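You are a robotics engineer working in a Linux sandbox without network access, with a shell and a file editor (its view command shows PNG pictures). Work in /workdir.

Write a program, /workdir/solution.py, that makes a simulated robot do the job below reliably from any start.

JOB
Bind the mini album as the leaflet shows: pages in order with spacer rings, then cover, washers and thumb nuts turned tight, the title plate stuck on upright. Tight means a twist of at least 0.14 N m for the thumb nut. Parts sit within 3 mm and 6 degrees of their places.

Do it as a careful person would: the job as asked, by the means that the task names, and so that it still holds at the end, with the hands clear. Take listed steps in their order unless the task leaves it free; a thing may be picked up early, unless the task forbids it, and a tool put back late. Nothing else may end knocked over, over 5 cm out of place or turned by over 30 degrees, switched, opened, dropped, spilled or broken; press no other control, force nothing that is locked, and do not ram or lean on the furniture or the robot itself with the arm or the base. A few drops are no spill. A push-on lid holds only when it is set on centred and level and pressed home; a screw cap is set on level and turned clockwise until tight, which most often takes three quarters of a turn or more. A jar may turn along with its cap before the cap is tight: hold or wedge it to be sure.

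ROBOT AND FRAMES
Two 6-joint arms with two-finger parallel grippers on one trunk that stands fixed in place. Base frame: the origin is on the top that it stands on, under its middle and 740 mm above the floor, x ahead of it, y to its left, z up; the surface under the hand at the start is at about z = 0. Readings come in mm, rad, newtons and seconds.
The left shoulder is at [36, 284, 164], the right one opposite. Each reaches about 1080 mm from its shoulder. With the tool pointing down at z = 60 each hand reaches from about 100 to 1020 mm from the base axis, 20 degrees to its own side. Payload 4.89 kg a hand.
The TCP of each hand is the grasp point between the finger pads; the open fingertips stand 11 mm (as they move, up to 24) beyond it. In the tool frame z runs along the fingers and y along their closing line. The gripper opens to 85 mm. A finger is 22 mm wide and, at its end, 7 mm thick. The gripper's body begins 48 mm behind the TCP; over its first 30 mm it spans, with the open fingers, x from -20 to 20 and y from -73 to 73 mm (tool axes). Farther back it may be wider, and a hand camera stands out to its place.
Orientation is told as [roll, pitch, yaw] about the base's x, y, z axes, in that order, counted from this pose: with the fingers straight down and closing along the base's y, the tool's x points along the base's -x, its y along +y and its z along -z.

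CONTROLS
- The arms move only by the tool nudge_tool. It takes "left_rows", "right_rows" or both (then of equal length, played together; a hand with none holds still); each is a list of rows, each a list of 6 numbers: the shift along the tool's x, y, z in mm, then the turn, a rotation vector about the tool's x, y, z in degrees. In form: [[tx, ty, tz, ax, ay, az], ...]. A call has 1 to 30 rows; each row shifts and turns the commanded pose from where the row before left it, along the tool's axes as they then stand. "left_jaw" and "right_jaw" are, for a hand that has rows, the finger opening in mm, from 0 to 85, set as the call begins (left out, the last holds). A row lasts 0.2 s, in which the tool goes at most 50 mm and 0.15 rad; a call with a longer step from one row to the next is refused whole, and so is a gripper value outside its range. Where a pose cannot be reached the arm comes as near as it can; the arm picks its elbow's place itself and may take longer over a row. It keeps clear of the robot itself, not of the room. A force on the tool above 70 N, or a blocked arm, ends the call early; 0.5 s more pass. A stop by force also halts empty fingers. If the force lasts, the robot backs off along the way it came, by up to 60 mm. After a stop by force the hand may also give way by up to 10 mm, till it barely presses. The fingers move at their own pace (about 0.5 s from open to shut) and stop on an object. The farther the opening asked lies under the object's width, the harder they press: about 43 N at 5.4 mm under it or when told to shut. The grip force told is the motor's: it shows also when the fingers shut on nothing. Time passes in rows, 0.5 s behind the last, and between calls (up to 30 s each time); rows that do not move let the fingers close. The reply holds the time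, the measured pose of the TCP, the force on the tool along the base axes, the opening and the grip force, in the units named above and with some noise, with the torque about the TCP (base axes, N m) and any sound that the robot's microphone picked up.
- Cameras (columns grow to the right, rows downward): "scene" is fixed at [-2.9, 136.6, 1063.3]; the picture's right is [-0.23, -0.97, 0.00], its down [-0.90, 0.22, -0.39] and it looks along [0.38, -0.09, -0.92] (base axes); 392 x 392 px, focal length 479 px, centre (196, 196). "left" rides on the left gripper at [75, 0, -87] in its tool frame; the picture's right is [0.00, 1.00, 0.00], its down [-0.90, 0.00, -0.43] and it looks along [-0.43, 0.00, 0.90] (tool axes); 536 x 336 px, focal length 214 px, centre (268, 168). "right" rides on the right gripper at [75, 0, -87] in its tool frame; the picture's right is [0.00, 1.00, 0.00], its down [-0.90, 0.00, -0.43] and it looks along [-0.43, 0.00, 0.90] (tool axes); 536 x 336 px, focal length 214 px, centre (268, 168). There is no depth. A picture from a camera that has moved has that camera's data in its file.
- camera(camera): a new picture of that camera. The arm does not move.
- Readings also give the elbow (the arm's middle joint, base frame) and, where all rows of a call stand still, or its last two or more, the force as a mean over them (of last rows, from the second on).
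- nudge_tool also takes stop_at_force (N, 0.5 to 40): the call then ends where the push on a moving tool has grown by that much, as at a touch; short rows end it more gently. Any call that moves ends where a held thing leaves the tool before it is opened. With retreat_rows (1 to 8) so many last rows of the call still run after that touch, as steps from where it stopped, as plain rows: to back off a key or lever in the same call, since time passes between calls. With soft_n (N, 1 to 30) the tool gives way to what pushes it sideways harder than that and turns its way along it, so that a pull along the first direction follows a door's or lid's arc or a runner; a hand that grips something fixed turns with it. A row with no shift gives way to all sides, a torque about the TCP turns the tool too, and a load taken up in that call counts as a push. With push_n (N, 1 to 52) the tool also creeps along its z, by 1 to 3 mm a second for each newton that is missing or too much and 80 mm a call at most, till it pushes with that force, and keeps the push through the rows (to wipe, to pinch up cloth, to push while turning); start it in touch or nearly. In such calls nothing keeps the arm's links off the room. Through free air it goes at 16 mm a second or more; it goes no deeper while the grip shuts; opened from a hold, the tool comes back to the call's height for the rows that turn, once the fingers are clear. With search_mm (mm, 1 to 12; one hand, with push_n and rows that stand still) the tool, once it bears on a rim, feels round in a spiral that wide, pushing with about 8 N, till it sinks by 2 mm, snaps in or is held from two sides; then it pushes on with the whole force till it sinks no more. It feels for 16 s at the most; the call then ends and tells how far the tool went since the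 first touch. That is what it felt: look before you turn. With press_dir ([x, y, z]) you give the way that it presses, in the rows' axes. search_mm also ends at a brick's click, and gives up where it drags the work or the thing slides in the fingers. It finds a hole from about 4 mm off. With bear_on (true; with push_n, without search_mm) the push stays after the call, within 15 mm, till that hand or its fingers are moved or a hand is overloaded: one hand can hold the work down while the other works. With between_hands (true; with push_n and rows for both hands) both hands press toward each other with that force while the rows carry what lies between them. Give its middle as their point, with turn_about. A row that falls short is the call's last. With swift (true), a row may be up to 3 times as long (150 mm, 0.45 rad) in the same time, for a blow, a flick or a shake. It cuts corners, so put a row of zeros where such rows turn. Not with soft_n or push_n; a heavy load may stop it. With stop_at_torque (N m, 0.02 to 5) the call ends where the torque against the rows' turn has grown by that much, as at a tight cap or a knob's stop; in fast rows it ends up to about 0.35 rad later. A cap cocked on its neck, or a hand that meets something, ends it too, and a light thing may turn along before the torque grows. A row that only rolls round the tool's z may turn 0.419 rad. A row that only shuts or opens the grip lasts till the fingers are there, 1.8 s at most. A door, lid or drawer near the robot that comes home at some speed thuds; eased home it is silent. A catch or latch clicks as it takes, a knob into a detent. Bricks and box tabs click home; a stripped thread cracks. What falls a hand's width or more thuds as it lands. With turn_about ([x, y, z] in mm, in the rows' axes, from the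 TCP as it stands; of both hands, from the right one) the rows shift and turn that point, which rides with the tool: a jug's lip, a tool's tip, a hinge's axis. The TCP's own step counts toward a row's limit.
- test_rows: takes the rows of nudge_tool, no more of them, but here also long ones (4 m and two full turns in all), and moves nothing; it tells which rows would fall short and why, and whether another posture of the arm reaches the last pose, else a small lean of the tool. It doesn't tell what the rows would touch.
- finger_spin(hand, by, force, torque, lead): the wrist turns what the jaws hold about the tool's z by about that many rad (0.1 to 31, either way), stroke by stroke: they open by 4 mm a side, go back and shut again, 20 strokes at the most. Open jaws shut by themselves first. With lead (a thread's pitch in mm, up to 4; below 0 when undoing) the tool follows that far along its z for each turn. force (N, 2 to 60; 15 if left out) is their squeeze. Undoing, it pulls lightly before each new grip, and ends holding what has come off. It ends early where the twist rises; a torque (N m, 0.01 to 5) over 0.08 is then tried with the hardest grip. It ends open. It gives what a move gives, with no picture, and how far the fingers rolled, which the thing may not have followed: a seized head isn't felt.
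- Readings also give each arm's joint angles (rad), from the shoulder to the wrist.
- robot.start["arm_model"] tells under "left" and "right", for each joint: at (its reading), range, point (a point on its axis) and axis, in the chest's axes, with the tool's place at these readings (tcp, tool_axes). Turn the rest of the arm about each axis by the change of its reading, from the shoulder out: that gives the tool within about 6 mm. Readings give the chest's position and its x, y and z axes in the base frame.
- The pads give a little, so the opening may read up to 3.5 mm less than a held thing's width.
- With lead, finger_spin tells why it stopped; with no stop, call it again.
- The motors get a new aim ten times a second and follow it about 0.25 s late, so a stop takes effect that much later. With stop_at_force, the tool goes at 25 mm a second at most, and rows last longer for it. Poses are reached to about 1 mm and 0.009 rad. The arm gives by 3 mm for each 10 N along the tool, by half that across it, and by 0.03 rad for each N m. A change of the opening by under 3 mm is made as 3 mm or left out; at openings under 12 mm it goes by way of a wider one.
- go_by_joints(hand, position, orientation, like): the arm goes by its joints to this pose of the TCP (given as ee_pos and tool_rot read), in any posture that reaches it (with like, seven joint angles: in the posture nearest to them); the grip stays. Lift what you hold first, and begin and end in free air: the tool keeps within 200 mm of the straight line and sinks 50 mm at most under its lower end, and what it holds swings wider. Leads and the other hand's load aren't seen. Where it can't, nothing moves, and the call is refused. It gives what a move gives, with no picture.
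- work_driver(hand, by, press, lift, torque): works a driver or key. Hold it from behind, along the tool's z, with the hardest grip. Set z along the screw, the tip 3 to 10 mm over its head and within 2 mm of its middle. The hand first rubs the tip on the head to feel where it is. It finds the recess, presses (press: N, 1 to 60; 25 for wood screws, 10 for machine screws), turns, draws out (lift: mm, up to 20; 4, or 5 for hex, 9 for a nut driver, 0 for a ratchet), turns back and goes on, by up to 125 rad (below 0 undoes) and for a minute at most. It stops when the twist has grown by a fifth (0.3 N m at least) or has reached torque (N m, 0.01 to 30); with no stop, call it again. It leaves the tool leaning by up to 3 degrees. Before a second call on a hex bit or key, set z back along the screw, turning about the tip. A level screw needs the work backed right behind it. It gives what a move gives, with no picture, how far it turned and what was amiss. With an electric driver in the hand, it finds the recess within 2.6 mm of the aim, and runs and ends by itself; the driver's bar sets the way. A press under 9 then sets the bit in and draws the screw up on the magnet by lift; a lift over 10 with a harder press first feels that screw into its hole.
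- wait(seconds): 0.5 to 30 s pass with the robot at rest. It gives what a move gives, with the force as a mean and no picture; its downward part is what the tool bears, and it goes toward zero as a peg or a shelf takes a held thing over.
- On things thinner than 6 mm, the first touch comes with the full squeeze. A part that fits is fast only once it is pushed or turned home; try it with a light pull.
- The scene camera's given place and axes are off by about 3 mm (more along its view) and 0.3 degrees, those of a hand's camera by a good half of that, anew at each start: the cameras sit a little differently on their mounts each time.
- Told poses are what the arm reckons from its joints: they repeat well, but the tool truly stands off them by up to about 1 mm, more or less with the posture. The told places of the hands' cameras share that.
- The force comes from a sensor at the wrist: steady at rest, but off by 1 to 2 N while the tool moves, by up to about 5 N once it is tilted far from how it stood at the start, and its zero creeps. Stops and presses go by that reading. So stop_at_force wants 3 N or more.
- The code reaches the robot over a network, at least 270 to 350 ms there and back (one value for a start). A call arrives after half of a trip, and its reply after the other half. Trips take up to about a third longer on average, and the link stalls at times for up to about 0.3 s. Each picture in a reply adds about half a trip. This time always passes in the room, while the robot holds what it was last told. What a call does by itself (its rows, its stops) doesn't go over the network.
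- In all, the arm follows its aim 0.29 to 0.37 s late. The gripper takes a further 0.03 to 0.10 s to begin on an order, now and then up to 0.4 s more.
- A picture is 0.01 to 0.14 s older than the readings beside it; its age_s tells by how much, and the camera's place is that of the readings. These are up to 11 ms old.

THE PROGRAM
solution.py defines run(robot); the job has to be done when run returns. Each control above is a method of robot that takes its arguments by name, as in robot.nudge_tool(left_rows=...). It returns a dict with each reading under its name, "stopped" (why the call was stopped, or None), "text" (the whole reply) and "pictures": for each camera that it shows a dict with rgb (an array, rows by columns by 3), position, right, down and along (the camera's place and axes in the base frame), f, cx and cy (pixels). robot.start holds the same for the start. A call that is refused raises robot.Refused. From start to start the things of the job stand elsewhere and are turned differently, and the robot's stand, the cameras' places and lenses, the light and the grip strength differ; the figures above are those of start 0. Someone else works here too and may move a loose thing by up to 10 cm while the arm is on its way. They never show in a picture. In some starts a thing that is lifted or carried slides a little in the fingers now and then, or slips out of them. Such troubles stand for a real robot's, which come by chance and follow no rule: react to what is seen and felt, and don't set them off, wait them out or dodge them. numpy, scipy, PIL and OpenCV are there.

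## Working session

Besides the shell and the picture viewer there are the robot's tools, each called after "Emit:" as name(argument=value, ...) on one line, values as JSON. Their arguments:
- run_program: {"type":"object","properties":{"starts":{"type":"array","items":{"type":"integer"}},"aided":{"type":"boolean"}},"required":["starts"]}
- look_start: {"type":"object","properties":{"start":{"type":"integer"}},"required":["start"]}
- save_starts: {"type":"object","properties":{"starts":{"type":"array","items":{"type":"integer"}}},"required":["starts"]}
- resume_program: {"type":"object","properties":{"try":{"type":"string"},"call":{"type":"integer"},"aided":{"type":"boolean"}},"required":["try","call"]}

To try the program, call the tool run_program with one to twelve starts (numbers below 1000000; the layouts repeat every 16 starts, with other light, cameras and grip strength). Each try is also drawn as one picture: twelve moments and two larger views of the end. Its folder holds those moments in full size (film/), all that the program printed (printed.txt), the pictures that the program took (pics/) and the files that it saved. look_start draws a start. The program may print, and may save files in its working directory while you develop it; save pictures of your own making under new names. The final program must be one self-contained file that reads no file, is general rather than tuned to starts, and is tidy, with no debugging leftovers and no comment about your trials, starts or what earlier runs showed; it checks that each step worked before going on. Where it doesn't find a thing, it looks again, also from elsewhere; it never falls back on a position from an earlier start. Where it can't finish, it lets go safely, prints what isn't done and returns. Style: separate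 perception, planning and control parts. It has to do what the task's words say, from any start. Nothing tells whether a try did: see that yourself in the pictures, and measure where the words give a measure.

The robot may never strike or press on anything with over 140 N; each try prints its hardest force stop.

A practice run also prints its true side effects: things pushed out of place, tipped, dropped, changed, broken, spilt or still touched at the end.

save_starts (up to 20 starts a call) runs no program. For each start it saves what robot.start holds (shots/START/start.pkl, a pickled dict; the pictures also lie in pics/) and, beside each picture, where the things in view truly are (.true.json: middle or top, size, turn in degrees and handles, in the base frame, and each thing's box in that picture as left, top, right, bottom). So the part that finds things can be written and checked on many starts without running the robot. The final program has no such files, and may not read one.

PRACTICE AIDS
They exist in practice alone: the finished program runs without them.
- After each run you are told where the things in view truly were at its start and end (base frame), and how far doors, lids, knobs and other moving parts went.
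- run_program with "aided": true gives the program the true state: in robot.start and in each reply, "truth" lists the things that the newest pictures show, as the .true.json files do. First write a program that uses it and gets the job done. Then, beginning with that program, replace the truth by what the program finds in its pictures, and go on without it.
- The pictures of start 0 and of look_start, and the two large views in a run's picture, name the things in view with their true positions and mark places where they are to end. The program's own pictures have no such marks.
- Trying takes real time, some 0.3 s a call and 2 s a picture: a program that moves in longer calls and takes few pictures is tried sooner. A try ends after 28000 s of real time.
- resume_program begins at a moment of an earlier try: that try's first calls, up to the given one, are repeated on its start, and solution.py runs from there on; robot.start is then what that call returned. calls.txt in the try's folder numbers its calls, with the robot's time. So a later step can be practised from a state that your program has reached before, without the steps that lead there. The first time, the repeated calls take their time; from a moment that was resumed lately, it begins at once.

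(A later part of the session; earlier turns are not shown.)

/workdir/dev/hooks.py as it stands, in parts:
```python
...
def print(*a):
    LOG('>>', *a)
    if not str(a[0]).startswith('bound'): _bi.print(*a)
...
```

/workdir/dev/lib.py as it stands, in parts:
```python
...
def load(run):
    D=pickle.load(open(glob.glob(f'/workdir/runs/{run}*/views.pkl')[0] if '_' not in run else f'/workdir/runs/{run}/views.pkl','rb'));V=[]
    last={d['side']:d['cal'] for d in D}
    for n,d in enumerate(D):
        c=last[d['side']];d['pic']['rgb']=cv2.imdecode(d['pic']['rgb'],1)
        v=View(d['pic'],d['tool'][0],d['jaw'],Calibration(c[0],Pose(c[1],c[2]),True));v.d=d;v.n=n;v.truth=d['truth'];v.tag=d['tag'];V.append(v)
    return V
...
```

Emit:
run_program(starts=[48,49,50,51,52,53,54,55,56,57,58,59])

```text
start 48: the program ran to its end; ended at 1392 s after 604 calls; force stops 0; side effects: none; picture: runs/051_start48/film.png
truly, at the start (base frame, mm): album page middle [370.0, -170.0, 21.0], turned -90.0 degrees; spacer ring middle [471.0, 23.0, 12.0], turned -134.0 degrees; spacer ring middle [281.0, 208.0, 12.0], turned 68.0 degrees; album page middle [265.0, 340.0, 21.0], turned -90.0 degrees; spacer ring middle [175.0, -5.0, 4.0], turned -117.0 degrees; spacer ring middle [135.0, 12.0, 4.0], turned -107.0 degrees; album page middle [470.0, 340.0, 21.0], turned -90.0 degrees; spacer ring middle [388.0, 233.0, 12.0], turned 178.0 degrees; spacer ring middle [340.0, -26.0, 12.0], turned -156.0 degrees; album page middle [265.0, -170.0, 21.0], turned -90.0 degrees; spacer ring middle [575.0, 354.0, 4.0], turned -108.0 degrees; spacer ring middle [200.0, -140.0, 12.0], turned -157.0 degrees; album front cover middle [471.0, -170.0, 18.0], turned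 -90.0 degrees; title plate middle [370.0, 340.0, 19.0], turned -90.0 degrees; flower washer middle [460.0, 210.0, 18.0], turned -90.0 degrees; flower washer middle [460.0, -40.0, 18.0], turned -90.0 degrees
truly, at the end (base frame, mm): album page middle [370.0, 85.0, 17.0], turned -91.0 degrees; album page middle [370.0, 85.0, 28.0], turned -91.0 degrees; album page middle [370.0, 85.0, 39.0], turned -91.0 degrees; album front cover middle [370.0, 85.0, 57.0], turned -91.0 degrees; title plate middle [362.0, 86.0, 62.0], turned -91.0 degrees; flower washer middle [390.0, 127.0, 60.0], turned -92.0 degrees; flower washer middle [389.0, 44.0, 60.0], turned -90.0 degrees; thumb nut middle [390.0, 127.0, 68.0], turned 174.0 degrees; thumb nut middle [389.0, 43.0, 68.0], turned -177.0 degrees; album back cover middle [370.0, 85.0, 40.0], turned -91.0 degrees; album project board middle [355.0, 85.0, 8.0], turned -90.0 degrees; album leaflet middle [616.0, 85.0, 133.0], turned -90.0 degrees
The album is bound.

start 49: the program ran to its end; ended at 1377 s after 641 calls; force stops 0; side effects: none; picture: runs/051_start49/film.png
truly, at the start (base frame, mm): album page middle [370.0, -170.0, 21.0], turned -90.0 degrees; spacer ring middle [555.0, 414.0, 4.0], turned -50.0 degrees; spacer ring middle [362.0, 205.0, 12.0], turned 8.0 degrees; album page middle [265.0, 340.0, 21.0], turned -90.0 degrees; spacer ring middle [265.0, 83.0, 12.0], turned 166.0 degrees; spacer ring middle [194.0, -242.0, 12.0], turned -54.0 degrees; album page middle [470.0, 340.0, 21.0], turned -90.0 degrees; spacer ring middle [334.0, -73.0, 12.0], turned -128.0 degrees; spacer ring middle [158.0, -25.0, 4.0], turned -15.0 degrees; album page middle [265.0, -170.0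, 21.0], turned -90.0 degrees; spacer ring middle [116.0, 177.0, 4.0], turned 142.0 degrees; spacer ring middle [401.0, -25.0, 12.0], turned 82.0 degrees; album front cover middle [471.0, -170.0, 18.0], turned -90.0 degrees; title plate middle [370.0, 340.0, 19.0], turned -90.0 degrees; flower washer middle [460.0, 210.0, 18.0], turned -90.0 degrees; flower washer middle [460.0, -40.0, 18.0], turned -90.0 degrees
truly, at the end (base frame, mm): album page middle [370.0, 85.0, 17.0], turned -91.0 degrees; album page middle [370.0, 85.0, 28.0], turned -91.0 degrees; album page middle [370.0, 85.0, 39.0], turned -91.0 degrees; album front cover middle [370.0, 85.0, 57.0], turned -91.0 degrees; title plate middle [362.0, 86.0, 62.0], turned -91.0 degrees; flower washer middle [389.0, 43.0, 60.0], turned -91.0 degrees; flower washer middle [390.0, 127.0, 60.0], turned -91.0 degrees; thumb nut middle [389.0, 43.0, 68.0], turned 59.0 degrees; thumb nut middle [390.0, 127.0, 68.0], turned -22.0 degrees; album back cover middle [370.0, 85.0, 40.0], turned -91.0 degrees; album project board middle [355.0, 85.0, 8.0], turned -90.0 degrees; album leaflet middle [616.0, 85.0, 133.0], turned -90.0 degrees
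spacer ring on the left post at 26 mm: it isn't where it was seen
The album is bound.

start 50: the program ran to its end; ended at 1400 s after 701 calls; force stops 0; side effects: none; picture: runs/051_start50/film.png
truly, at the start (base frame, mm): album page middle [320.0, -170.0, 21.0], turned -90.0 degrees; album page middle [215.0, 340.0, 21.0], turned -90.0 degrees; album page middle [420.0, 340.0, 21.0], turned -90.0 degrees; album page middle [215.0, -170.0, 21.0], turned -90.0 degrees; album front cover middle [421.0, -170.0, 18.0], turned -90.0 degrees; title plate middle [320.0, 340.0, 19.0], turned -90.0 degrees; flower washer middle [410.0, 210.0, 18.0], turned -90.0 degrees; flower washer middle [410.0, -40.0, 18.0], turned -90.0 degrees; thumb nut middle [393.0, 248.0, 14.0], turned -95.0 degrees; thumb nut middle [397.0, 123.0, 14.0], turned -84.0 degrees; album leaflet middle [566.0, 85.0, 133.0], turned -90.0 degrees; purple t-shirt middle [283.0, 579.0, 32.0], its own corners (two of the hem, then the upper outer ends) [[204.0, 575.0, 1.0], [276.0, 583.0, 1.0], [332.0, 481.0, 1.0], [228.0, 656.0, 1.0]], the middle of its top edge [367.0, 557.0, 5.0], 20% lying open; album back cover middle [320.0, 85.0, 40.0], turned -90.0 degrees; album project board middle [305.0, 85.0, 8.0], turned -90.0 degrees; cotton napkin middle [304.0, -388.0, 23.0], its own corners [[310.0, -398.0, 1.0], [264.0, -484.0, 1.0], [329.0, -414.0, 1.0], [351.0, -266.0, 1.0]], 21% lying open
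truly, at the end (base frame, mm): album page middle [319.0, 86.0, 17.0], turned -90.0 degrees; album page middle [320.0, 86.0, 28.0], turned -90.0 degrees; album page middle [319.0, 86.0, 39.0], turned -90.0 degrees; album page middle [319.0, 86.0, 50.0], turned -90.0 degrees; album front cover middle [320.0, 86.0, 57.0], turned -90.0 degrees; title plate middle [312.0, 86.0, 62.0], turned -90.0 degrees; flower washer middle [339.0, 128.0, 60.0], turned -90.0 degrees; flower washer middle [340.0, 44.0, 60.0], turned -88.0 degrees; thumb nut middle [339.0, 43.0, 68.0], turned 179.0 degrees; thumb nut middle [339.0, 127.0, 68.0], turned 148.0 degrees; album back cover middle [320.0, 85.0, 40.0], turned -90.0 degrees; album project board middle [305.0, 85.0, 8.0], turned -90.0 degrees; album leaflet middle [566.0, 85.0, 133.0], turned -90.0 degrees
spacer ring on the right post at 47 mm: it has to be laid down and taken anew
The album is bound.

start 51: the program ran to its end; ended at 1 s after 1 calls; force stops 1, the hardest at 70 N; side effects: none; picture: runs/051_start51/film.png
truly, at the start (base frame, mm): album page middle [320.0, -220.0, 21.0], turned -90.0 degrees; album page middle [215.0, 290.0, 21.0], turned -90.0 degrees; album page middle [420.0, 290.0, 21.0], turned -90.0 degrees; album page middle [215.0, -220.0, 21.0], turned -90.0 degrees; album front cover middle [421.0, -220.0, 18.0], turned -90.0 degrees; title plate middle [320.0, 290.0, 19.0], turned -90.0 degrees; flower washer middle [410.0, 160.0, 18.0], turned -90.0 degrees; flower washer middle [410.0, -90.0, 18.0], turned -90.0 degrees; thumb nut middle [443.0, 114.0, 14.0], turned 16.0 degrees; album leaflet middle [566.0, 35.0, 133.0], turned -90.0 degrees; album back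 cover middle [320.0, 35.0, 40.0], turned -90.0 degrees; album project board middle [305.0, 35.0, 8.0], turned -90.0 degrees; cotton napkin middle [304.0, -438.0, 23.0], its own corners [[310.0, -448.0, 1.0], [264.0, -534.0, 1.0], [329.0, -464.0, 1.0], [351.0, -316.0, 1.0]], 21% lying open
truly, at the end (base frame, mm): album page middle [320.0, -220.0, 21.0], turned -90.0 degrees; album page middle [215.0, 290.0, 21.0], turned -90.0 degrees; album page middle [420.0, 290.0, 21.0], turned -90.0 degrees; album page middle [215.0, -220.0, 21.0], turned -90.0 degrees; album front cover middle [421.0, -220.0, 18.0], turned -90.0 degrees; title plate middle [320.0, 290.0, 19.0], turned -90.0 degrees; flower washer middle [410.0, 160.0, 18.0], turned -90.0 degrees; flower washer middle [410.0, -90.0, 18.0], turned -90.0 degrees; thumb nut middle [443.0, 114.0, 14.0], turned 16.0 degrees; album leaflet middle [566.0, 35.0, 133.0], turned -90.0 degrees; album back cover middle [320.0, 35.0, 40.0], turned -90.0 degrees; album project board middle [305.0, 35.0, 8.0], turned -90.0 degrees; cotton napkin middle [304.0, -438.0, 23.0], its own corners [[310.0, -448.0, 1.0], [264.0, -534.0, 1.0], [329.0, -464.0, 1.0], [351.0, -316.0, 1.0]], 21% lying open
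Stopped: the right arm stopped: stopped in row 2 (right hand): the force on the tool passed its limit at 70 N (the readings are from after the stop); the commanded pose is now the measured one
Not done: orange page at 12 mm; spacer ring on the left post at 15 mm; spacer ring on the right post at 15 mm; green page at 23 mm; spacer ring on the left post at 26 mm; spacer ring on the right post at 26 mm; yellow page at 34 mm; spacer ring on the left post at 36 mm; spacer ring on the right post at 36 mm; purple page at 44 mm; spacer ring on the left post at 47 mm; spacer ring on the right post at 47 mm; cover at 55 mm; washer on the left post at 59 mm; washer on the right post at 59 mm; thumb nut on the left post at 62 mm; thumb nut on the right post at 62 mm; title plate at 59 mm

start 52: the program ran to its end; ended at 1271 s after 545 calls; force stops 0; side effects: none; picture: runs/051_start52/film.png
truly, at the start (base frame, mm): album page middle [370.0, -270.0, 21.0], turned -90.0 degrees; spacer ring middle [414.0, 169.0, 12.0], turned 121.0 degrees; spacer ring middle [234.0, 34.0, 12.0], turned -148.0 degrees; album page middle [265.0, 240.0, 21.0], turned -90.0 degrees; spacer ring middle [229.0, -180.0, 12.0], turned -154.0 degrees; spacer ring middle [307.0, -47.0, 12.0], turned 133.0 degrees; album page middle [470.0, 240.0, 21.0], turned -90.0 degrees; spacer ring middle [385.0, 91.0, 12.0], turned 97.0 degrees; spacer ring middle [224.0, 144.0, 12.0], turned 93.0 degrees; album page middle [265.0, -270.0, 21.0], turned -90.0 degrees; spacer ring middle [158.0, 101.0, 4.0], turned -82.0 degrees; spacer ring middle [249.0, -11.0, 12.0], turned 27.0 degrees; album front cover middle [471.0, -270.0, 18.0], turned -90.0 degrees; title plate middle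 [370.0, 240.0, 19.0], turned -90.0 degrees; flower washer middle [460.0, 110.0, 18.0], turned -90.0 degrees; flower washer middle [460.0, -140.0, 18.0], turned -90.0 degrees
truly, at the end (base frame, mm): album page middle [370.0, -15.0, 17.0], turned -90.0 degrees; album page middle [370.0, -15.0, 28.0], turned -90.0 degrees; album page middle [369.0, -15.0, 39.0], turned -90.0 degrees; album front cover middle [370.0, -15.0, 57.0], turned -90.0 degrees; title plate middle [362.0, -15.0, 62.0], turned -91.0 degrees; flower washer middle [390.0, -57.0, 60.0], turned -90.0 degrees; flower washer middle [389.0, 27.0, 60.0], turned -90.0 degrees; thumb nut middle [390.0, -57.0, 68.0], turned 148.0 degrees; thumb nut middle [389.0, 27.0, 68.0], turned -64.0 degrees; album back cover middle [370.0, -15.0, 40.0], turned -90.0 degrees; album project board middle [355.0, -15.0, 8.0], turned -90.0 degrees; album leaflet middle [616.0, -15.0, 133.0], turned -90.0 degrees
The album is bound.

start 53: the program ran to its end; ended at 1728 s after 1116 calls; force stops 0; side effects: none; picture: runs/051_start53/film.png
truly, at the start (base frame, mm): album page middle [320.0, -170.0, 21.0], turned -90.0 degrees; album page middle [420.0, 340.0, 21.0], turned -90.0 degrees; album page middle [215.0, -170.0, 21.0], turned -90.0 degrees; album front cover middle [421.0, -170.0, 18.0], turned -90.0 degrees; title plate middle [320.0, 340.0, 19.0], turned -90.0 degrees; flower washer middle [410.0, 210.0, 18.0], turned -90.0 degrees; flower washer middle [410.0, -40.0, 18.0], turned -90.0 degrees; thumb nut middle [420.0, 145.0, 14.0], turned -90.0 degrees; album leaflet middle [566.0, 85.0, 133.0], turned -90.0 degrees; album back cover middle [320.0, 85.0, 40.0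], turned -90.0 degrees; album project board middle [305.0, 85.0, 8.0], turned -90.0 degrees; purple t-shirt middle [283.0, 579.0, 32.0], its own corners (two of the hem, then the upper outer ends) [[204.0, 575.0, 1.0], [276.0, 583.0, 1.0], [332.0, 481.0, 1.0], [228.0, 656.0, 1.0]], the middle of its top edge [367.0, 557.0, 5.0], 20% lying open
truly, at the end (base frame, mm): album page middle [320.0, 86.0, 17.0], turned -90.0 degrees; album page middle [320.0, 86.0, 28.0], turned -91.0 degrees; album page middle [320.0, 86.0, 39.0], turned -91.0 degrees; album page middle [320.0, 86.0, 50.0], turned -91.0 degrees; album front cover middle [320.0, 86.0, 57.0], turned -91.0 degrees; title plate middle [312.0, 86.0, 62.0], turned -91.0 degrees; flower washer middle [341.0, 128.0, 60.0], turned -91.0 degrees; flower washer middle [339.0, 44.0, 60.0], turned -91.0 degrees; thumb nut middle [339.0, 44.0, 68.0], turned 146.0 degrees; thumb nut middle [340.0, 128.0, 68.0], turned 170.0 degrees; album back cover middle [320.0, 86.0, 40.0], turned -91.0 degrees; album project board middle [305.0, 85.0, 8.0], turned -90.0 degrees; album leaflet middle [566.0, 85.0, 133.0], turned -90.0 degrees
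spacer ring on the left post at 36 mm: it has to be laid down and taken anew
spacer ring on the right post at 47 mm: it has to be laid down and taken anew
The album is bound.

start 54: the program ran to its end; ended at 1433 s after 688 calls; force stops 0; side effects: none; picture: runs/051_start54/film.png
truly, at the start (base frame, mm): album page middle [370.0, -220.0, 21.0], turned -90.0 degrees; spacer ring middle [286.0, 35.0, 12.0], turned -72.0 degrees; spacer ring middle [202.0, -203.0, 12.0], turned 80.0 degrees; album page middle [265.0, 290.0, 21.0], turned -90.0 degrees; spacer ring middle [213.0, -126.0, 12.0], turned -153.0 degrees; album page middle [470.0, 290.0, 21.0], turned -90.0 degrees; album page middle [265.0, -220.0, 21.0], turned -90.0 degrees; spacer ring middle [183.0, 81.0, 8.0], turned 6.0 degrees; album front cover middle [471.0, -220.0, 18.0], turned -90.0 degrees; title plate middle [370.0, 290.0, 19.0], turned -90.0 degrees; flower washer middle [460.0, 160.0, 18.0], turned -90.0 degrees; flower washer middle [460.0, -90.0, 18.0], turned -90.0 degrees; thumb nut middle [470.0, 95.0, 14.0], turned -90.0 degrees; thumb nut middle [147.0, -65.0, 6.0], turned 15.0 degrees; album leaflet middle [616.0, 35.0, 133.0], turned -90.0 degrees; album back cover middle [370.0, 35.0, 40.0], turned -90.0 degrees
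truly, at the end (base frame, mm): album page middle [369.0, 34.0, 17.0], turned -90.0 degrees; album page middle [370.0, 34.0, 28.0], turned -90.0 degrees; album page middle [370.0, 35.0, 39.0], turned -90.0 degrees; album front cover middle [370.0, 35.0, 57.0], turned -90.0 degrees; title plate middle [362.0, 35.0, 62.0], turned -91.0 degrees; flower washer middle [389.0, -8.0, 60.0], turned -90.0 degrees; flower washer middle [389.0, 77.0, 60.0], turned -90.0 degrees; thumb nut middle [389.0, 76.0, 68.0], turned 153.0 degrees; thumb nut middle [389.0, -8.0, 68.0], turned -111.0 degrees; album back cover middle [370.0, 34.0, 40.0], turned -90.0 degrees; album project board middle [355.0, 35.0, 8.0], turned -90.0 degrees; album leaflet middle [616.0, 35.0, 133.0], turned -90.0 degrees
spacer ring on the right post at 47 mm: it has to be laid down and taken anew
title plate at 59 mm: it has shifted in the fingers
title plate at 59 mm: it wasn't felt under the fingertip
The album is bound.

start 55: the program ran to its end; ended at 1371 s after 532 calls; force stops 0; side effects: none; picture: runs/051_start55/film.png
truly, at the start (base frame, mm): album page middle [370.0, -270.0, 21.0], turned -90.0 degrees; spacer ring middle [280.0, -105.0, 12.0], turned 92.0 degrees; spacer ring middle [198.0, -89.0, 12.0], turned -112.0 degrees; album page middle [265.0, 240.0, 21.0], turned -90.0 degrees; spacer ring middle [414.0, 250.0, 12.0], turned 118.0 degrees; spacer ring middle [282.0, -13.0, 12.0], turned 85.0 degrees; album page middle [470.0, 240.0, 21.0], turned -90.0 degrees; spacer ring middle [426.0, 340.0, 4.0], turned -175.0 degrees; spacer ring middle [289.0, -66.0, 12.0], turned -109.0 degrees; album page middle [265.0, -270.0, 21.0], turned -90.0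 degrees; spacer ring middle [327.0, 339.0, 4.0], turned 91.0 degrees; spacer ring middle [341.0, 84.0, 12.0], turned 81.0 degrees; album front cover middle [471.0, -270.0, 18.0], turned -90.0 degrees; title plate middle [370.0, 240.0, 19.0], turned -90.0 degrees; flower washer middle [460.0, 110.0, 18.0], turned -90.0 degrees; flower washer middle [460.0, -140.0, 18.0], turned -90.0 degrees
truly, at the end (base frame, mm): album page middle [370.0, -15.0, 17.0], turned -91.0 degrees; album page middle [370.0, -15.0, 28.0], turned -91.0 degrees; album page middle [370.0, -15.0, 39.0], turned -91.0 degrees; album page middle [370.0, -14.0, 50.0], turned -91.0 degrees; album front cover middle [370.0, -14.0, 57.0], turned -91.0 degrees; title plate middle [362.0, -14.0, 62.0], turned -92.0 degrees; flower washer middle [389.0, -57.0, 60.0], turned -92.0 degrees; flower washer middle [391.0, 27.0, 60.0], turned -92.0 degrees; thumb nut middle [389.0, -57.0, 68.0], turned 102.0 degrees; thumb nut middle [390.0, 27.0, 68.0], turned 175.0 degrees; album back cover middle [370.0, -15.0, 40.0], turned -91.0 degrees; album project board middle [355.0, -15.0, 8.0], turned -90.0 degrees; album leaflet middle [616.0, -15.0, 133.0], turned -90.0 degrees
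The album is bound.

start 56: the program ran to its end; ended at 1516 s after 785 calls; force stops 0; side effects: none; picture: runs/051_start56/film.png
truly, at the start (base frame, mm): album page middle [320.0, -170.0, 21.0], turned -90.0 degrees; spacer ring middle [90.0, -5.0, 4.0], turned 59.0 degrees; spacer ring middle [242.0, 73.0, 12.0], turned -72.0 degrees; album page middle [215.0, 340.0, 21.0], turned -90.0 degrees; spacer ring middle [436.0, -1.0, 12.0], turned 177.0 degrees; spacer ring middle [197.0, 258.0, 12.0], turned -87.0 degrees; album page middle [420.0, 340.0, 21.0], turned -90.0 degrees; spacer ring middle [152.0, 106.0, 12.0], turned -177.0 degrees; spacer ring middle [344.0, 185.0, 12.0], turned -93.0 degrees; album page middle [215.0, -170.0, 21.0], turned -90.0 degrees; spacer ring middle [264.0, 218.0, 12.0], turned 46.0 degrees; spacer ring middle [392.0, 88.0, 12.0], turned -16.0 degrees; album front cover middle [421.0, -170.0, 18.0], turned -90.0 degrees; title plate middle [320.0, 340.0, 19.0], turned -90.0 degrees; flower washer middle [410.0, 210.0, 18.0], turned -90.0 degrees; flower washer middle [410.0, -40.0, 18.0], turned -90.0 degrees
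truly, at the end (base frame, mm): album page middle [320.0, 84.0, 17.0], turned -90.0 degrees; album page middle [320.0, 84.0, 28.0], turned -90.0 degrees; album page middle [320.0, 84.0, 39.0], turned -90.0 degrees; album page middle [320.0, 84.0, 50.0], turned -90.0 degrees; album front cover middle [320.0, 84.0, 57.0], turned -90.0 degrees; title plate middle [312.0, 85.0, 62.0], turned -90.0 degrees; flower washer middle [340.0, 42.0, 60.0], turned -90.0 degrees; flower washer middle [339.0, 126.0, 60.0], turned -91.0 degrees; thumb nut middle [339.0, 126.0, 68.0], turned 145.0 degrees; thumb nut middle [340.0, 42.0, 68.0], turned -175.0 degrees; album back cover middle [320.0, 84.0, 40.0], turned -90.0 degrees; album project board middle [305.0, 84.0, 8.0], turned -90.0 degrees; album leaflet middle [566.0, 85.0, 133.0], turned -90.0 degrees
spacer ring on the left post at 47 mm: it has to be laid down and taken anew
spacer ring on the right post at 47 mm: it isn't where it was seen
spacer ring on the right post at 47 mm: it isn't where it was seen
title plate at 59 mm: it wasn't felt under the fingertip
The album is bound.

start 57: the program ran to its end; ended at 1531 s after 712 calls; force stops 0; side effects: none; picture: runs/051_start57/film.png
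truly, at the start (base frame, mm): album page middle [320.0, -220.0, 21.0], turned -90.0 degrees; spacer ring middle [338.0, -106.0, 12.0], turned -132.0 degrees; album page middle [215.0, 290.0, 21.0], turned -90.0 degrees; album page middle [420.0, 290.0, 21.0], turned -90.0 degrees; album page middle [215.0, -220.0, 21.0], turned -90.0 degrees; spacer ring middle [523.0, 329.0, 4.0], turned -119.0 degrees; album front cover middle [421.0, -220.0, 18.0], turned -90.0 degrees; title plate middle [320.0, 290.0, 19.0], turned -90.0 degrees; flower washer middle [410.0, 160.0, 18.0], turned -90.0 degrees; flower washer middle [410.0, -90.0, 18.0], turned -90.0 degrees; thumb nut middle [420.0, 95.0, 14.0], turned -90.0 degrees; thumb nut middle [500.0, -223.0, 6.0], turned -163.0 degrees; album leaflet middle [566.0, 35.0, 133.0], turned -90.0 degrees; cotton napkin middle [304.0, -438.0, 23.0], its own corners [[310.0, -448.0, 1.0], [264.0, -535.0, 1.0], [329.0, -464.0, 1.0], [351.0, -316.0, 1.0]], 21% lying open; album back cover middle [320.0, 35.0, 40.0], turned -90.0 degrees; album project board middle [305.0, 35.0, 8.0], turned -90.0 degrees
truly, at the end (base frame, mm): album page middle [320.0, 35.0, 17.0], turned -91.0 degrees; album page middle [320.0, 36.0, 28.0], turned -91.0 degrees; album page middle [320.0, 35.0, 39.0], turned -91.0 degrees; album page middle [320.0, 36.0, 50.0], turned -91.0 degrees; album front cover middle [320.0, 35.0, 57.0], turned -91.0 degrees; title plate middle [312.0, 36.0, 62.0], turned -92.0 degrees; flower washer middle [339.0, -7.0, 60.0], turned -92.0 degrees; flower washer middle [340.0, 77.0, 60.0], turned -92.0 degrees; thumb nut middle [340.0, 77.0, 68.0], turned 176.0 degrees; thumb nut middle [339.0, -7.0, 68.0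], turned 73.0 degrees; album back cover middle [320.0, 35.0, 40.0], turned -91.0 degrees; album project board middle [305.0, 35.0, 8.0], turned -90.0 degrees; album leaflet middle [566.0, 35.0, 133.0], turned -90.0 degrees
spacer ring on the right post at 26 mm: it isn't where it was seen
spacer ring on the right post at 47 mm: it has to be laid down and taken anew
thumb nut on the right post at 62 mm: it has to be laid down and taken anew
The album is bound.

start 58: the program ran to its end; ended at 1439 s after 756 calls; force stops 0; side effects: none; picture: runs/051_start58/film.png
truly, at the start (base frame, mm): album page middle [370.0, -170.0, 21.0], turned -90.0 degrees; spacer ring middle [200.0, 131.0, 12.0], turned 75.0 degrees; album page middle [265.0, 340.0, 21.0], turned -90.0 degrees; spacer ring middle [390.0, -80.0, 12.0], turned 72.0 degrees; album page middle [470.0, 340.0, 21.0], turned -90.0 degrees; spacer ring middle [368.0, 262.0, 12.0], turned -67.0 degrees; album page middle [265.0, -170.0, 21.0], turned -90.0 degrees; spacer ring middle [210.0, 79.0, 12.0], turned 86.0 degrees; spacer ring middle [233.0, 119.0, 12.0], turned 168.0 degrees; album front cover middle [471.0, -170.0, 18.0], turned -90.0 degrees; title plate middle [370.0, 340.0, 19.0], turned -90.0 degrees; flower washer middle [460.0, 210.0, 18.0], turned -90.0 degrees; flower washer middle [460.0, -40.0, 18.0], turned -90.0 degrees; thumb nut middle [470.0, 145.0, 14.0], turned -90.0 degrees; thumb nut middle [273.0, -76.0, 14.0], turned 144.0 degrees; album leaflet middle [616.0, 85.0, 133.0], turned -90.0 degrees
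truly, at the end (base frame, mm): album page middle [370.0, 84.0, 17.0], turned -90.0 degrees; album page middle [370.0, 84.0, 28.0], turned -90.0 degrees; album page middle [370.0, 85.0, 39.0], turned -90.0 degrees; album page middle [370.0, 85.0, 50.0], turned -90.0 degrees; album front cover middle [370.0, 85.0, 57.0], turned -90.0 degrees; title plate middle [362.0, 84.0, 62.0], turned -91.0 degrees; flower washer middle [390.0, 42.0, 60.0], turned -89.0 degrees; flower washer middle [390.0, 127.0, 60.0], turned -91.0 degrees; thumb nut middle [390.0, 127.0, 68.0], turned 164.0 degrees; thumb nut middle [390.0, 43.0, 68.0], turned 30.0 degrees; album back cover middle [370.0, 85.0, 40.0], turned -90.0 degrees; album project board middle [355.0, 85.0, 8.0], turned -90.0 degrees; album leaflet middle [616.0, 85.0, 133.0], turned -90.0 degrees
purple page at 44 mm: it doesn't slide down the posts
The album is bound.

start 59: the program ran to its end; ended at 1418 s after 645 calls; force stops 0; side effects: none; picture: runs/051_start59/film.png
truly, at the start (base frame, mm): album page middle [320.0, -220.0, 21.0], turned -90.0 degrees; spacer ring middle [317.0, -62.0, 12.0], turned -75.0 degrees; album page middle [215.0, 290.0, 21.0], turned -90.0 degrees; spacer ring middle [236.0, 192.0, 12.0], turned 95.0 degrees; spacer ring middle [337.0, -108.0, 12.0], turned -15.0 degrees; album page middle [420.0, 290.0, 21.0], turned -90.0 degrees; spacer ring middle [298.0, 202.0, 12.0], turned -96.0 degrees; spacer ring middle [492.0, -221.0, 4.0], turned -17.0 degrees; spacer ring middle [346.0, 124.0, 12.0], turned 26.0 degrees; album front cover middle [421.0, -220.0, 18.0], turned -90.0 degrees; title plate middle [320.0, 290.0, 19.0], turned -90.0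 degrees; flower washer middle [410.0, 160.0, 18.0], turned -90.0 degrees; flower washer middle [410.0, -90.0, 18.0], turned -90.0 degrees; thumb nut middle [420.0, 95.0, 14.0], turned -90.0 degrees; album leaflet middle [566.0, 35.0, 133.0], turned -90.0 degrees; album back cover middle [320.0, 35.0, 40.0], turned -90.0 degrees
truly, at the end (base frame, mm): album page middle [320.0, 36.0, 17.0], turned -90.0 degrees; album page middle [320.0, 35.0, 28.0], turned -90.0 degrees; album page middle [320.0, 35.0, 39.0], turned -90.0 degrees; album page middle [320.0, 36.0, 50.0], turned -90.0 degrees; album front cover middle [320.0, 35.0, 57.0], turned -90.0 degrees; title plate middle [312.0, 37.0, 62.0], turned -91.0 degrees; flower washer middle [339.0, 77.0, 60.0], turned -91.0 degrees; flower washer middle [339.0, -7.0, 60.0], turned -90.0 degrees; thumb nut middle [340.0, 77.0, 68.0], turned 146.0 degrees; thumb nut middle [340.0, -7.0, 68.0], turned -48.0 degrees; album back cover middle [320.0, 35.0, 40.0], turned -90.0 degrees; album project board middle [305.0, 35.0, 8.0], turned -90.0 degrees; album leaflet middle [566.0, 35.0, 133.0], turned -90.0 degrees
spacer ring on the right post at 47 mm: it has to be laid down and taken anew
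The album is bound.
```

```bash
cd /workdir && cat runs/051_start51/full.txt | cut -c1-300; cat runs/051_start51/calls.txt | cut -c1-600; cat runs/051_start51/log.txt | cut -c1-250 | head -5; ls runs/051_start51/film runs/051_start51/pics
```

```text
1 1.1 nudge_ r 10 {} [633.9, -338.7, 281.0] [0.002, 0.01, 0.0] [1.5, -0.1, -1.2] 85.2 0.1 ['head pan, tilt: [0.211, 1.136]', 'stopped in row 2 (right hand): the force on the tool passed its limit ']
1 1.1 s nudge_tool
[   1.1]    text r p[ 633.9 -338.7  281. ] aim[ 635.2 -338.7  265.6] yaw -0.0 F[1.5, -0.1, -1.2] Tz 0.0 w 85.2 g 0.1 ['head pan, tilt: [0.211, 1.136]', 'stopped in row 2 (right hand): the force on the tool passed its limit at 70 N (the readings are f
[   1.1] >> Stopped: the right arm stopped: stopped in row 2 (right hand): the force on the tool passed its limit at 70 N (the readings are from after the stop); the commanded pose is now the measured one
[   1.1] >> Not done: orange page at 12 mm; spacer ring on the left post at 15 mm; spacer ring on the right post at 15 mm; green page at 23 mm; spacer ring on the left post at 26 mm; spacer ring on the right post at 26 mm; yellow page at 34 mm; space
[   1.1] end, cpu 0.47686964
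runs/051_start51/film:
00_0s.png
01_0s.png
02_0s.png
03_0s.png
04_0s.png
05_0s.png
06_1s.png
07_1s.png
08_1s.png
09_1s.png
10_1s.png
11_1s.png

runs/051_start51/pics:
000_left.json
000_left.png
000_right.json
000_right.png
000_scene.json
000_scene.png
```

View /workdir/runs/051_start51/film.png

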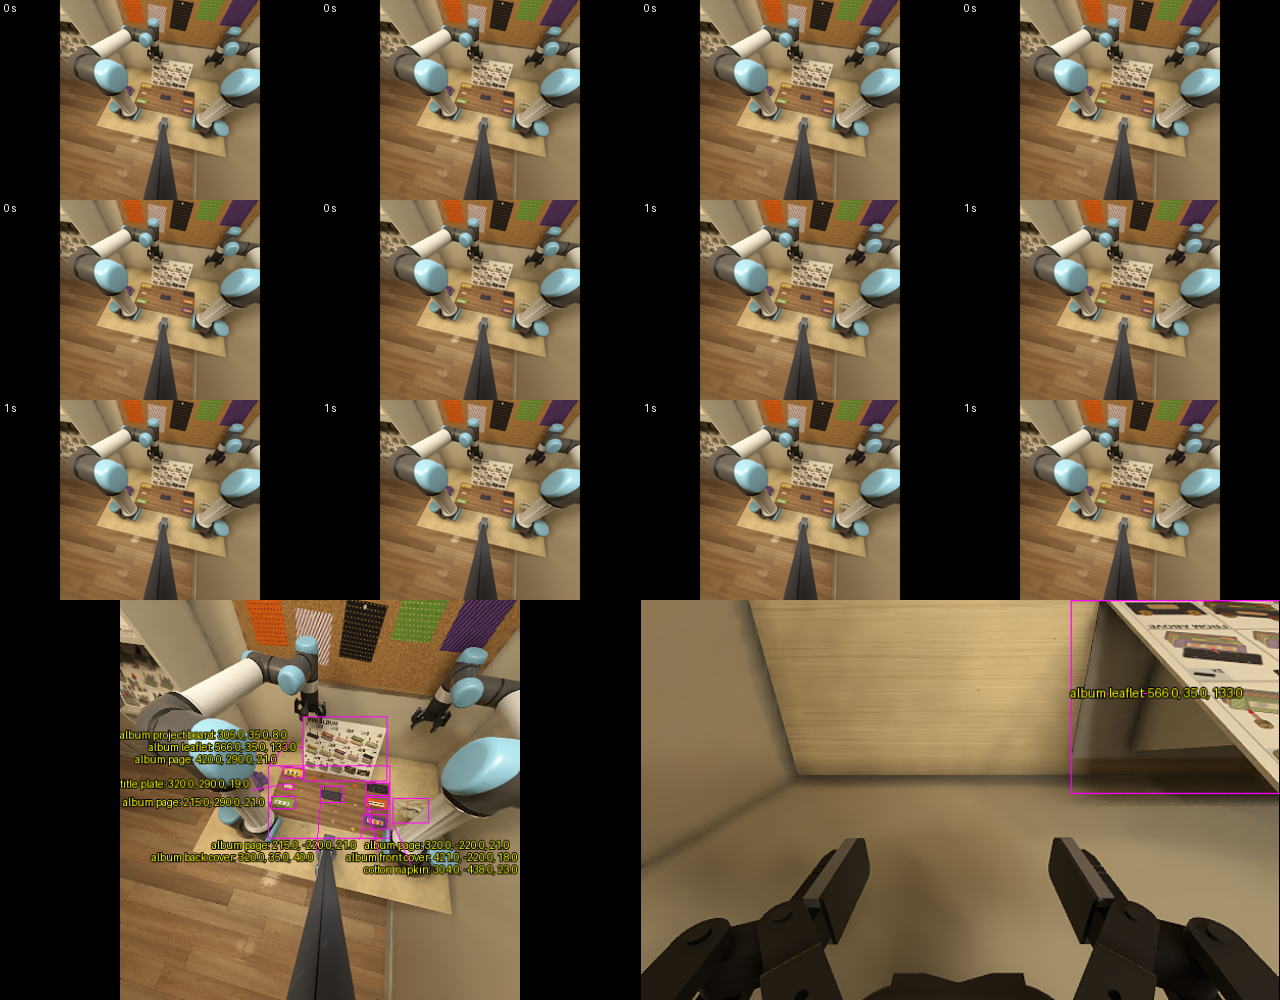

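Emit:
save_starts(starts=[51])

```text
shots/51: start.pkl, pics/000_scene.true.json, pics/000_right.true.json, pics/000_left.true.json
```

Emit:
save_starts(starts=[1000,1001,1002,1003,1004,1005,1006,1007,1008,1009,1010,1011,1012,1013,1014,1015,1016,1017,1018,1019])

```text
shots/1000: start.pkl, pics/000_scene.true.json, pics/000_right.true.json, pics/000_left.true.json
shots/1001: start.pkl, pics/000_scene.true.json, pics/000_right.true.json, pics/000_left.true.json
shots/1002: start.pkl, pics/000_scene.true.json, pics/000_right.true.json, pics/000_left.true.json
shots/1003: start.pkl, pics/000_scene.true.json, pics/000_right.true.json, pics/000_left.true.json
shots/1004: start.pkl, pics/000_scene.true.json, pics/000_right.true.json, pics/000_left.true.json
shots/1005: start.pkl, pics/000_scene.true.json, pics/000_right.true.json, pics/000_left.true.json
shots/1006: start.pkl, pics/000_scene.true.json, pics/000_right.true.json, pics/000_left.true.json
shots/1007: start.pkl, pics/000_scene.true.json, pics/000_right.true.json, pics/000_left.true.json
shots/1008: start.pkl, pics/000_scene.true.json, pics/000_right.true.json, pics/000_left.true.json
shots/1009: start.pkl, pics/000_scene.true.json, pics/000_right.true.json, pics/000_left.true.json
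shots/1010: start.pkl, pics/000_scene.true.json, pics/000_right.true.json, pics/000_left.true.json
shots/1011: start.pkl, pics/000_scene.true.json, pics/000_right.true.json, pics/000_left.true.json
shots/1012: start.pkl, pics/000_scene.true.json, pics/000_right.true.json, pics/000_left.true.json
shots/1013: start.pkl, pics/000_scene.true.json, pics/000_right.true.json, pics/000_left.true.json
shots/1014: start.pkl, pics/000_scene.true.json, pics/000_right.true.json, pics/000_left.true.json
shots/1015: start.pkl, pics/000_scene.true.json, pics/000_right.true.json, pics/000_left.true.json
shots/1016: start.pkl, pics/000_scene.true.json, pics/000_right.true.json, pics/000_left.true.json
shots/1017: start.pkl, pics/000_scene.true.json, pics/000_right.true.json, pics/000_left.true.json
shots/1018: start.pkl, pics/000_scene.true.json, pics/000_right.true.json, pics/000_left.true.json
shots/1019: start.pkl, pics/000_scene.true.json, pics/000_right.true.json, pics/000_left.true.json
```

Emit:
save_starts(starts=[1020,1021,1022,1023,1024,1025,1026,1027,1028,1029,1030,1031,1032,1033,1034,1035,1036,1037,1038,1039])

```text
shots/1020: start.pkl, pics/000_scene.true.json, pics/000_right.true.json, pics/000_left.true.json
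shots/1021: start.pkl, pics/000_scene.true.json, pics/000_right.true.json, pics/000_left.true.json
shots/1022: start.pkl, pics/000_scene.true.json, pics/000_right.true.json, pics/000_left.true.json
shots/1023: start.pkl, pics/000_scene.true.json, pics/000_right.true.json, pics/000_left.true.json
shots/1024: start.pkl, pics/000_scene.true.json, pics/000_right.true.json, pics/000_left.true.json
shots/1025: start.pkl, pics/000_scene.true.json, pics/000_right.true.json, pics/000_left.true.json
shots/1026: start.pkl, pics/000_scene.true.json, pics/000_right.true.json, pics/000_left.true.json
shots/1027: start.pkl, pics/000_scene.true.json, pics/000_right.true.json, pics/000_left.true.json
shots/1028: start.pkl, pics/000_scene.true.json, pics/000_right.true.json, pics/000_left.true.json
shots/1029: start.pkl, pics/000_scene.true.json, pics/000_right.true.json, pics/000_left.true.json
shots/1030: start.pkl, pics/000_scene.true.json, pics/000_right.true.json, pics/000_left.true.json
shots/1031: start.pkl, pics/000_scene.true.json, pics/000_right.true.json, pics/000_left.true.json
shots/1032: start.pkl, pics/000_scene.true.json, pics/000_right.true.json, pics/000_left.true.json
shots/1033: start.pkl, pics/000_scene.true.json, pics/000_right.true.json, pics/000_left.true.json
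shots/1034: start.pkl, pics/000_scene.true.json, pics/000_right.true.json, pics/000_left.true.json
shots/1035: start.pkl, pics/000_scene.true.json, pics/000_right.true.json, pics/000_left.true.json
shots/1036: start.pkl, pics/000_scene.true.json, pics/000_right.true.json, pics/000_left.true.json
shots/1037: start.pkl, pics/000_scene.true.json, pics/000_right.true.json, pics/000_left.true.json
shots/1038: start.pkl, pics/000_scene.true.json, pics/000_right.true.json, pics/000_left.true.json
shots/1039: start.pkl, pics/000_scene.true.json, pics/000_right.true.json, pics/000_left.true.json
```

Emit:
save_starts(starts=[1040,1041,1042,1043,1044,1045,1046,1047,1048,1049,1050,1051,1052,1053,1054,1055,1056,1057,1058,1059])

```text
shots/1040: start.pkl, pics/000_scene.true.json, pics/000_right.true.json, pics/000_left.true.json
shots/1041: start.pkl, pics/000_scene.true.json, pics/000_right.true.json, pics/000_left.true.json
shots/1042: start.pkl, pics/000_scene.true.json, pics/000_right.true.json, pics/000_left.true.json
shots/1043: start.pkl, pics/000_scene.true.json, pics/000_right.true.json, pics/000_left.true.json
shots/1044: start.pkl, pics/000_scene.true.json, pics/000_right.true.json, pics/000_left.true.json
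shots/1045: start.pkl, pics/000_scene.true.json, pics/000_right.true.json, pics/000_left.true.json
shots/1046: start.pkl, pics/000_scene.true.json, pics/000_right.true.json, pics/000_left.true.json
shots/1047: start.pkl, pics/000_scene.true.json, pics/000_right.true.json, pics/000_left.true.json
shots/1048: start.pkl, pics/000_scene.true.json, pics/000_right.true.json, pics/000_left.true.json
shots/1049: start.pkl, pics/000_scene.true.json, pics/000_right.true.json, pics/000_left.true.json
shots/1050: start.pkl, pics/000_scene.true.json, pics/000_right.true.json, pics/000_left.true.json
shots/1051: start.pkl, pics/000_scene.true.json, pics/000_right.true.json, pics/000_left.true.json
shots/1052: start.pkl, pics/000_scene.true.json, pics/000_right.true.json, pics/000_left.true.json
shots/1053: start.pkl, pics/000_scene.true.json, pics/000_right.true.json, pics/000_left.true.json
shots/1054: start.pkl, pics/000_scene.true.json, pics/000_right.true.json, pics/000_left.true.json
shots/1055: start.pkl, pics/000_scene.true.json, pics/000_right.true.json, pics/000_left.true.json
shots/1056: start.pkl, pics/000_scene.true.json, pics/000_right.true.json, pics/000_left.true.json
shots/1057: start.pkl, pics/000_scene.true.json, pics/000_right.true.json, pics/000_left.true.json
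shots/1058: start.pkl, pics/000_scene.true.json, pics/000_right.true.json, pics/000_left.true.json
shots/1059: start.pkl, pics/000_scene.true.json, pics/000_right.true.json, pics/000_left.true.json
```

```bash
cd /workdir && python - <<'E'
import pickle,glob,json,os,numpy as np
np.set_printoptions(suppress=True,linewidth=200,precision=2)
rows=[]
for d in sorted(glob.glob('shots/*'),key=lambda s:int(s.split('/')[1])):
    s=pickle.load(open(d+'/start.pkl','rb'))
    T=[t for c in ('scene','left','right') for t in json.load(open(d+f'/pics/000_{c}.true.json'))]
    lf=[t['centre'] for t in T if 'leaflet' in t['name']]
    lf=lf[0] if lf else [np.nan]*3
    rows.append([int(d.split('/')[1]),lf[0]-261,lf[1],*s['left_ee_pos'],*s['right_ee_pos'],*np.degrees(s['left_tool_rot']),*np.degrees(s['right_tool_rot']), *s['chest position']])
R=np.array(rows)
print(len(R)); print(R.min(0)); print(R.max(0)); print(R.std(0))
o=np.argsort(-(np.maximum(R[:,3],R[:,6])-R[:,1]))
print(R[o[:14],:9]); 
print('low'); print(R[np.argsort(np.minimum(R[:,5],R[:,8]))[:8],:9])
print('close hands'); print(R[np.argsort(R[:,4]-R[:,7])[:6],:9])
E
```

```text
Traceback (most recent call last):
  File "<stdin>", line 7, in <module>
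TypeError: string indices must be integers, not 'str'
```

```bash
cd /workdir && cat > dev/t15.py <<'E'
import pickle,glob,json,os,numpy as np
np.set_printoptions(suppress=True,linewidth=200,precision=2)
rows=[]
for d in sorted(glob.glob('shots/*'),key=lambda s:int(s.split('/')[1])):
    s=pickle.load(open(d+'/start.pkl','rb'))
    T=[t for c in ('scene','left','right') for t in json.load(open(d+f'/pics/000_{c}.true.json'))['things']]
    lf=[t['centre'] for t in T if 'leaflet' in t['name']]
    lf=lf[0] if lf else [np.nan]*3
    rows.append([int(d.split('/')[1]),lf[0]-261,lf[1],*s['left_ee_pos'],*s['right_ee_pos'],*np.degrees(s['left_tool_rot']),*np.degrees(s['right_tool_rot']), *s['chest position']])
R=np.array(rows)
if __name__=='__main__':
    print(len(R)); print(np.nanmin(R,0)); print(np.nanmax(R,0)); print(R.std(0))
    o=np.argsort(-(np.maximum(R[:,3],R[:,6])-R[:,1]))
    print(R[o[:14],:9]); 
    print('low'); print(R[np.argsort(np.minimum(R[:,5],R[:,8]))[:8],:9])
    print('close hands'); print(R[np.argsort(R[:,4]-R[:,7])[:6],:9])
E
python dev/t15.py
```

```text
77
[   0.    305.    -15.    474.1    28.6   244.    439.8  -440.3   245.     -0.11   -0.11   -0.23   -0.34   -0.11   -0.11   -0.2    -0.3   163.8 ]
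[1059.    355.     85.    669.3   459.6   352.8   675.7   -51.1   351.9     0.11    0.23    0.11    0.11    0.11    0.23    0.2     0.3   164.2 ]
[423.14    nan    nan  37.89  99.62  32.44  47.92  98.07  32.45   0.04   0.06   0.06   0.07   0.05   0.06   0.09   0.11   0.1 ]
[[  51.   305.    35.   563.   200.6  290.4  635.2 -338.7  265.6]
 [1025.   355.    85.   617.7  193.5  289.6  673.5 -290.   270. ]
 [   8.   305.    85.   617.8  349.   318.   533.  -175.   269.2]
 [1042.   305.    85.   594.6  331.8  258.6  538.5 -158.4  253. ]
 [1046.   355.    35.   644.4  298.6  269.1  504.5 -246.3  251.7]
 [1039.   355.    85.   644.3  402.9  288.9  551.9  -98.1  305.4]
 [1058.   305.    85.   591.2  335.7  319.3  541.2 -147.6  266.5]
 [1057.   355.    85.   579.1  214.2  335.7  635.8 -225.1  275.8]
 [1011.   305.    35.   517.1  217.2  294.9  585.8 -324.8  291.4]
 [1059.   305.    35.   582.1  239.   244.7  521.5 -207.4  345.9]
 [1034.   355.    85.   544.9  135.7  275.7  627.8 -347.   339.5]
 [   6.   355.    35.   622.9  206.8  297.5  511.7 -231.   305.8]
 [1001.   305.    35.   530.9  181.7  312.9  566.5 -356.8  339.4]
 [1020.   305.    85.   564.8  364.6  252.1  542.7 -143.   343.5]]
low
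[[   3.     nan    nan  510.4  233.7  244.   532.7 -175.7  319. ]
 [1059.   305.    35.   582.1  239.   244.7  521.5 -207.4  345.9]
 [1056.     nan    nan  536.2  163.4  302.4  675.7 -267.1  245. ]
 [1018.   355.    85.   555.3   81.6  245.3  470.2 -305.7  292.5]
 [1037.   355.   -15.   593.7  202.2  327.5  571.2 -365.9  246.4]
 [1013.     nan    nan  549.3  459.6  272.3  555.7  -79.1  246.8]
 [1002.   355.    85.   551.8  100.4  248.1  486.8 -279.2  339. ]
 [  13.     nan    nan  536.5  163.7  317.6  674.4 -440.3  248.7]]
close hands
[[1017.     nan    nan  544.5  131.7  352.8  520.7 -210.1  299.9]
 [1047.     nan    nan  547.3  123.7  330.2  500.7 -253.1  336.8]
 [1002.   355.    85.   551.8  100.4  248.1  486.8 -279.2  339. ]
 [1018.   355.    85.   555.3   81.6  245.3  470.2 -305.7  292.5]
 [  10.   355.    85.   554.6   89.5  330.1  522.4 -304.9  293.3]
 [1045.   305.    85.   541.8  344.   347.3  558.4  -51.1  308.4]]
```

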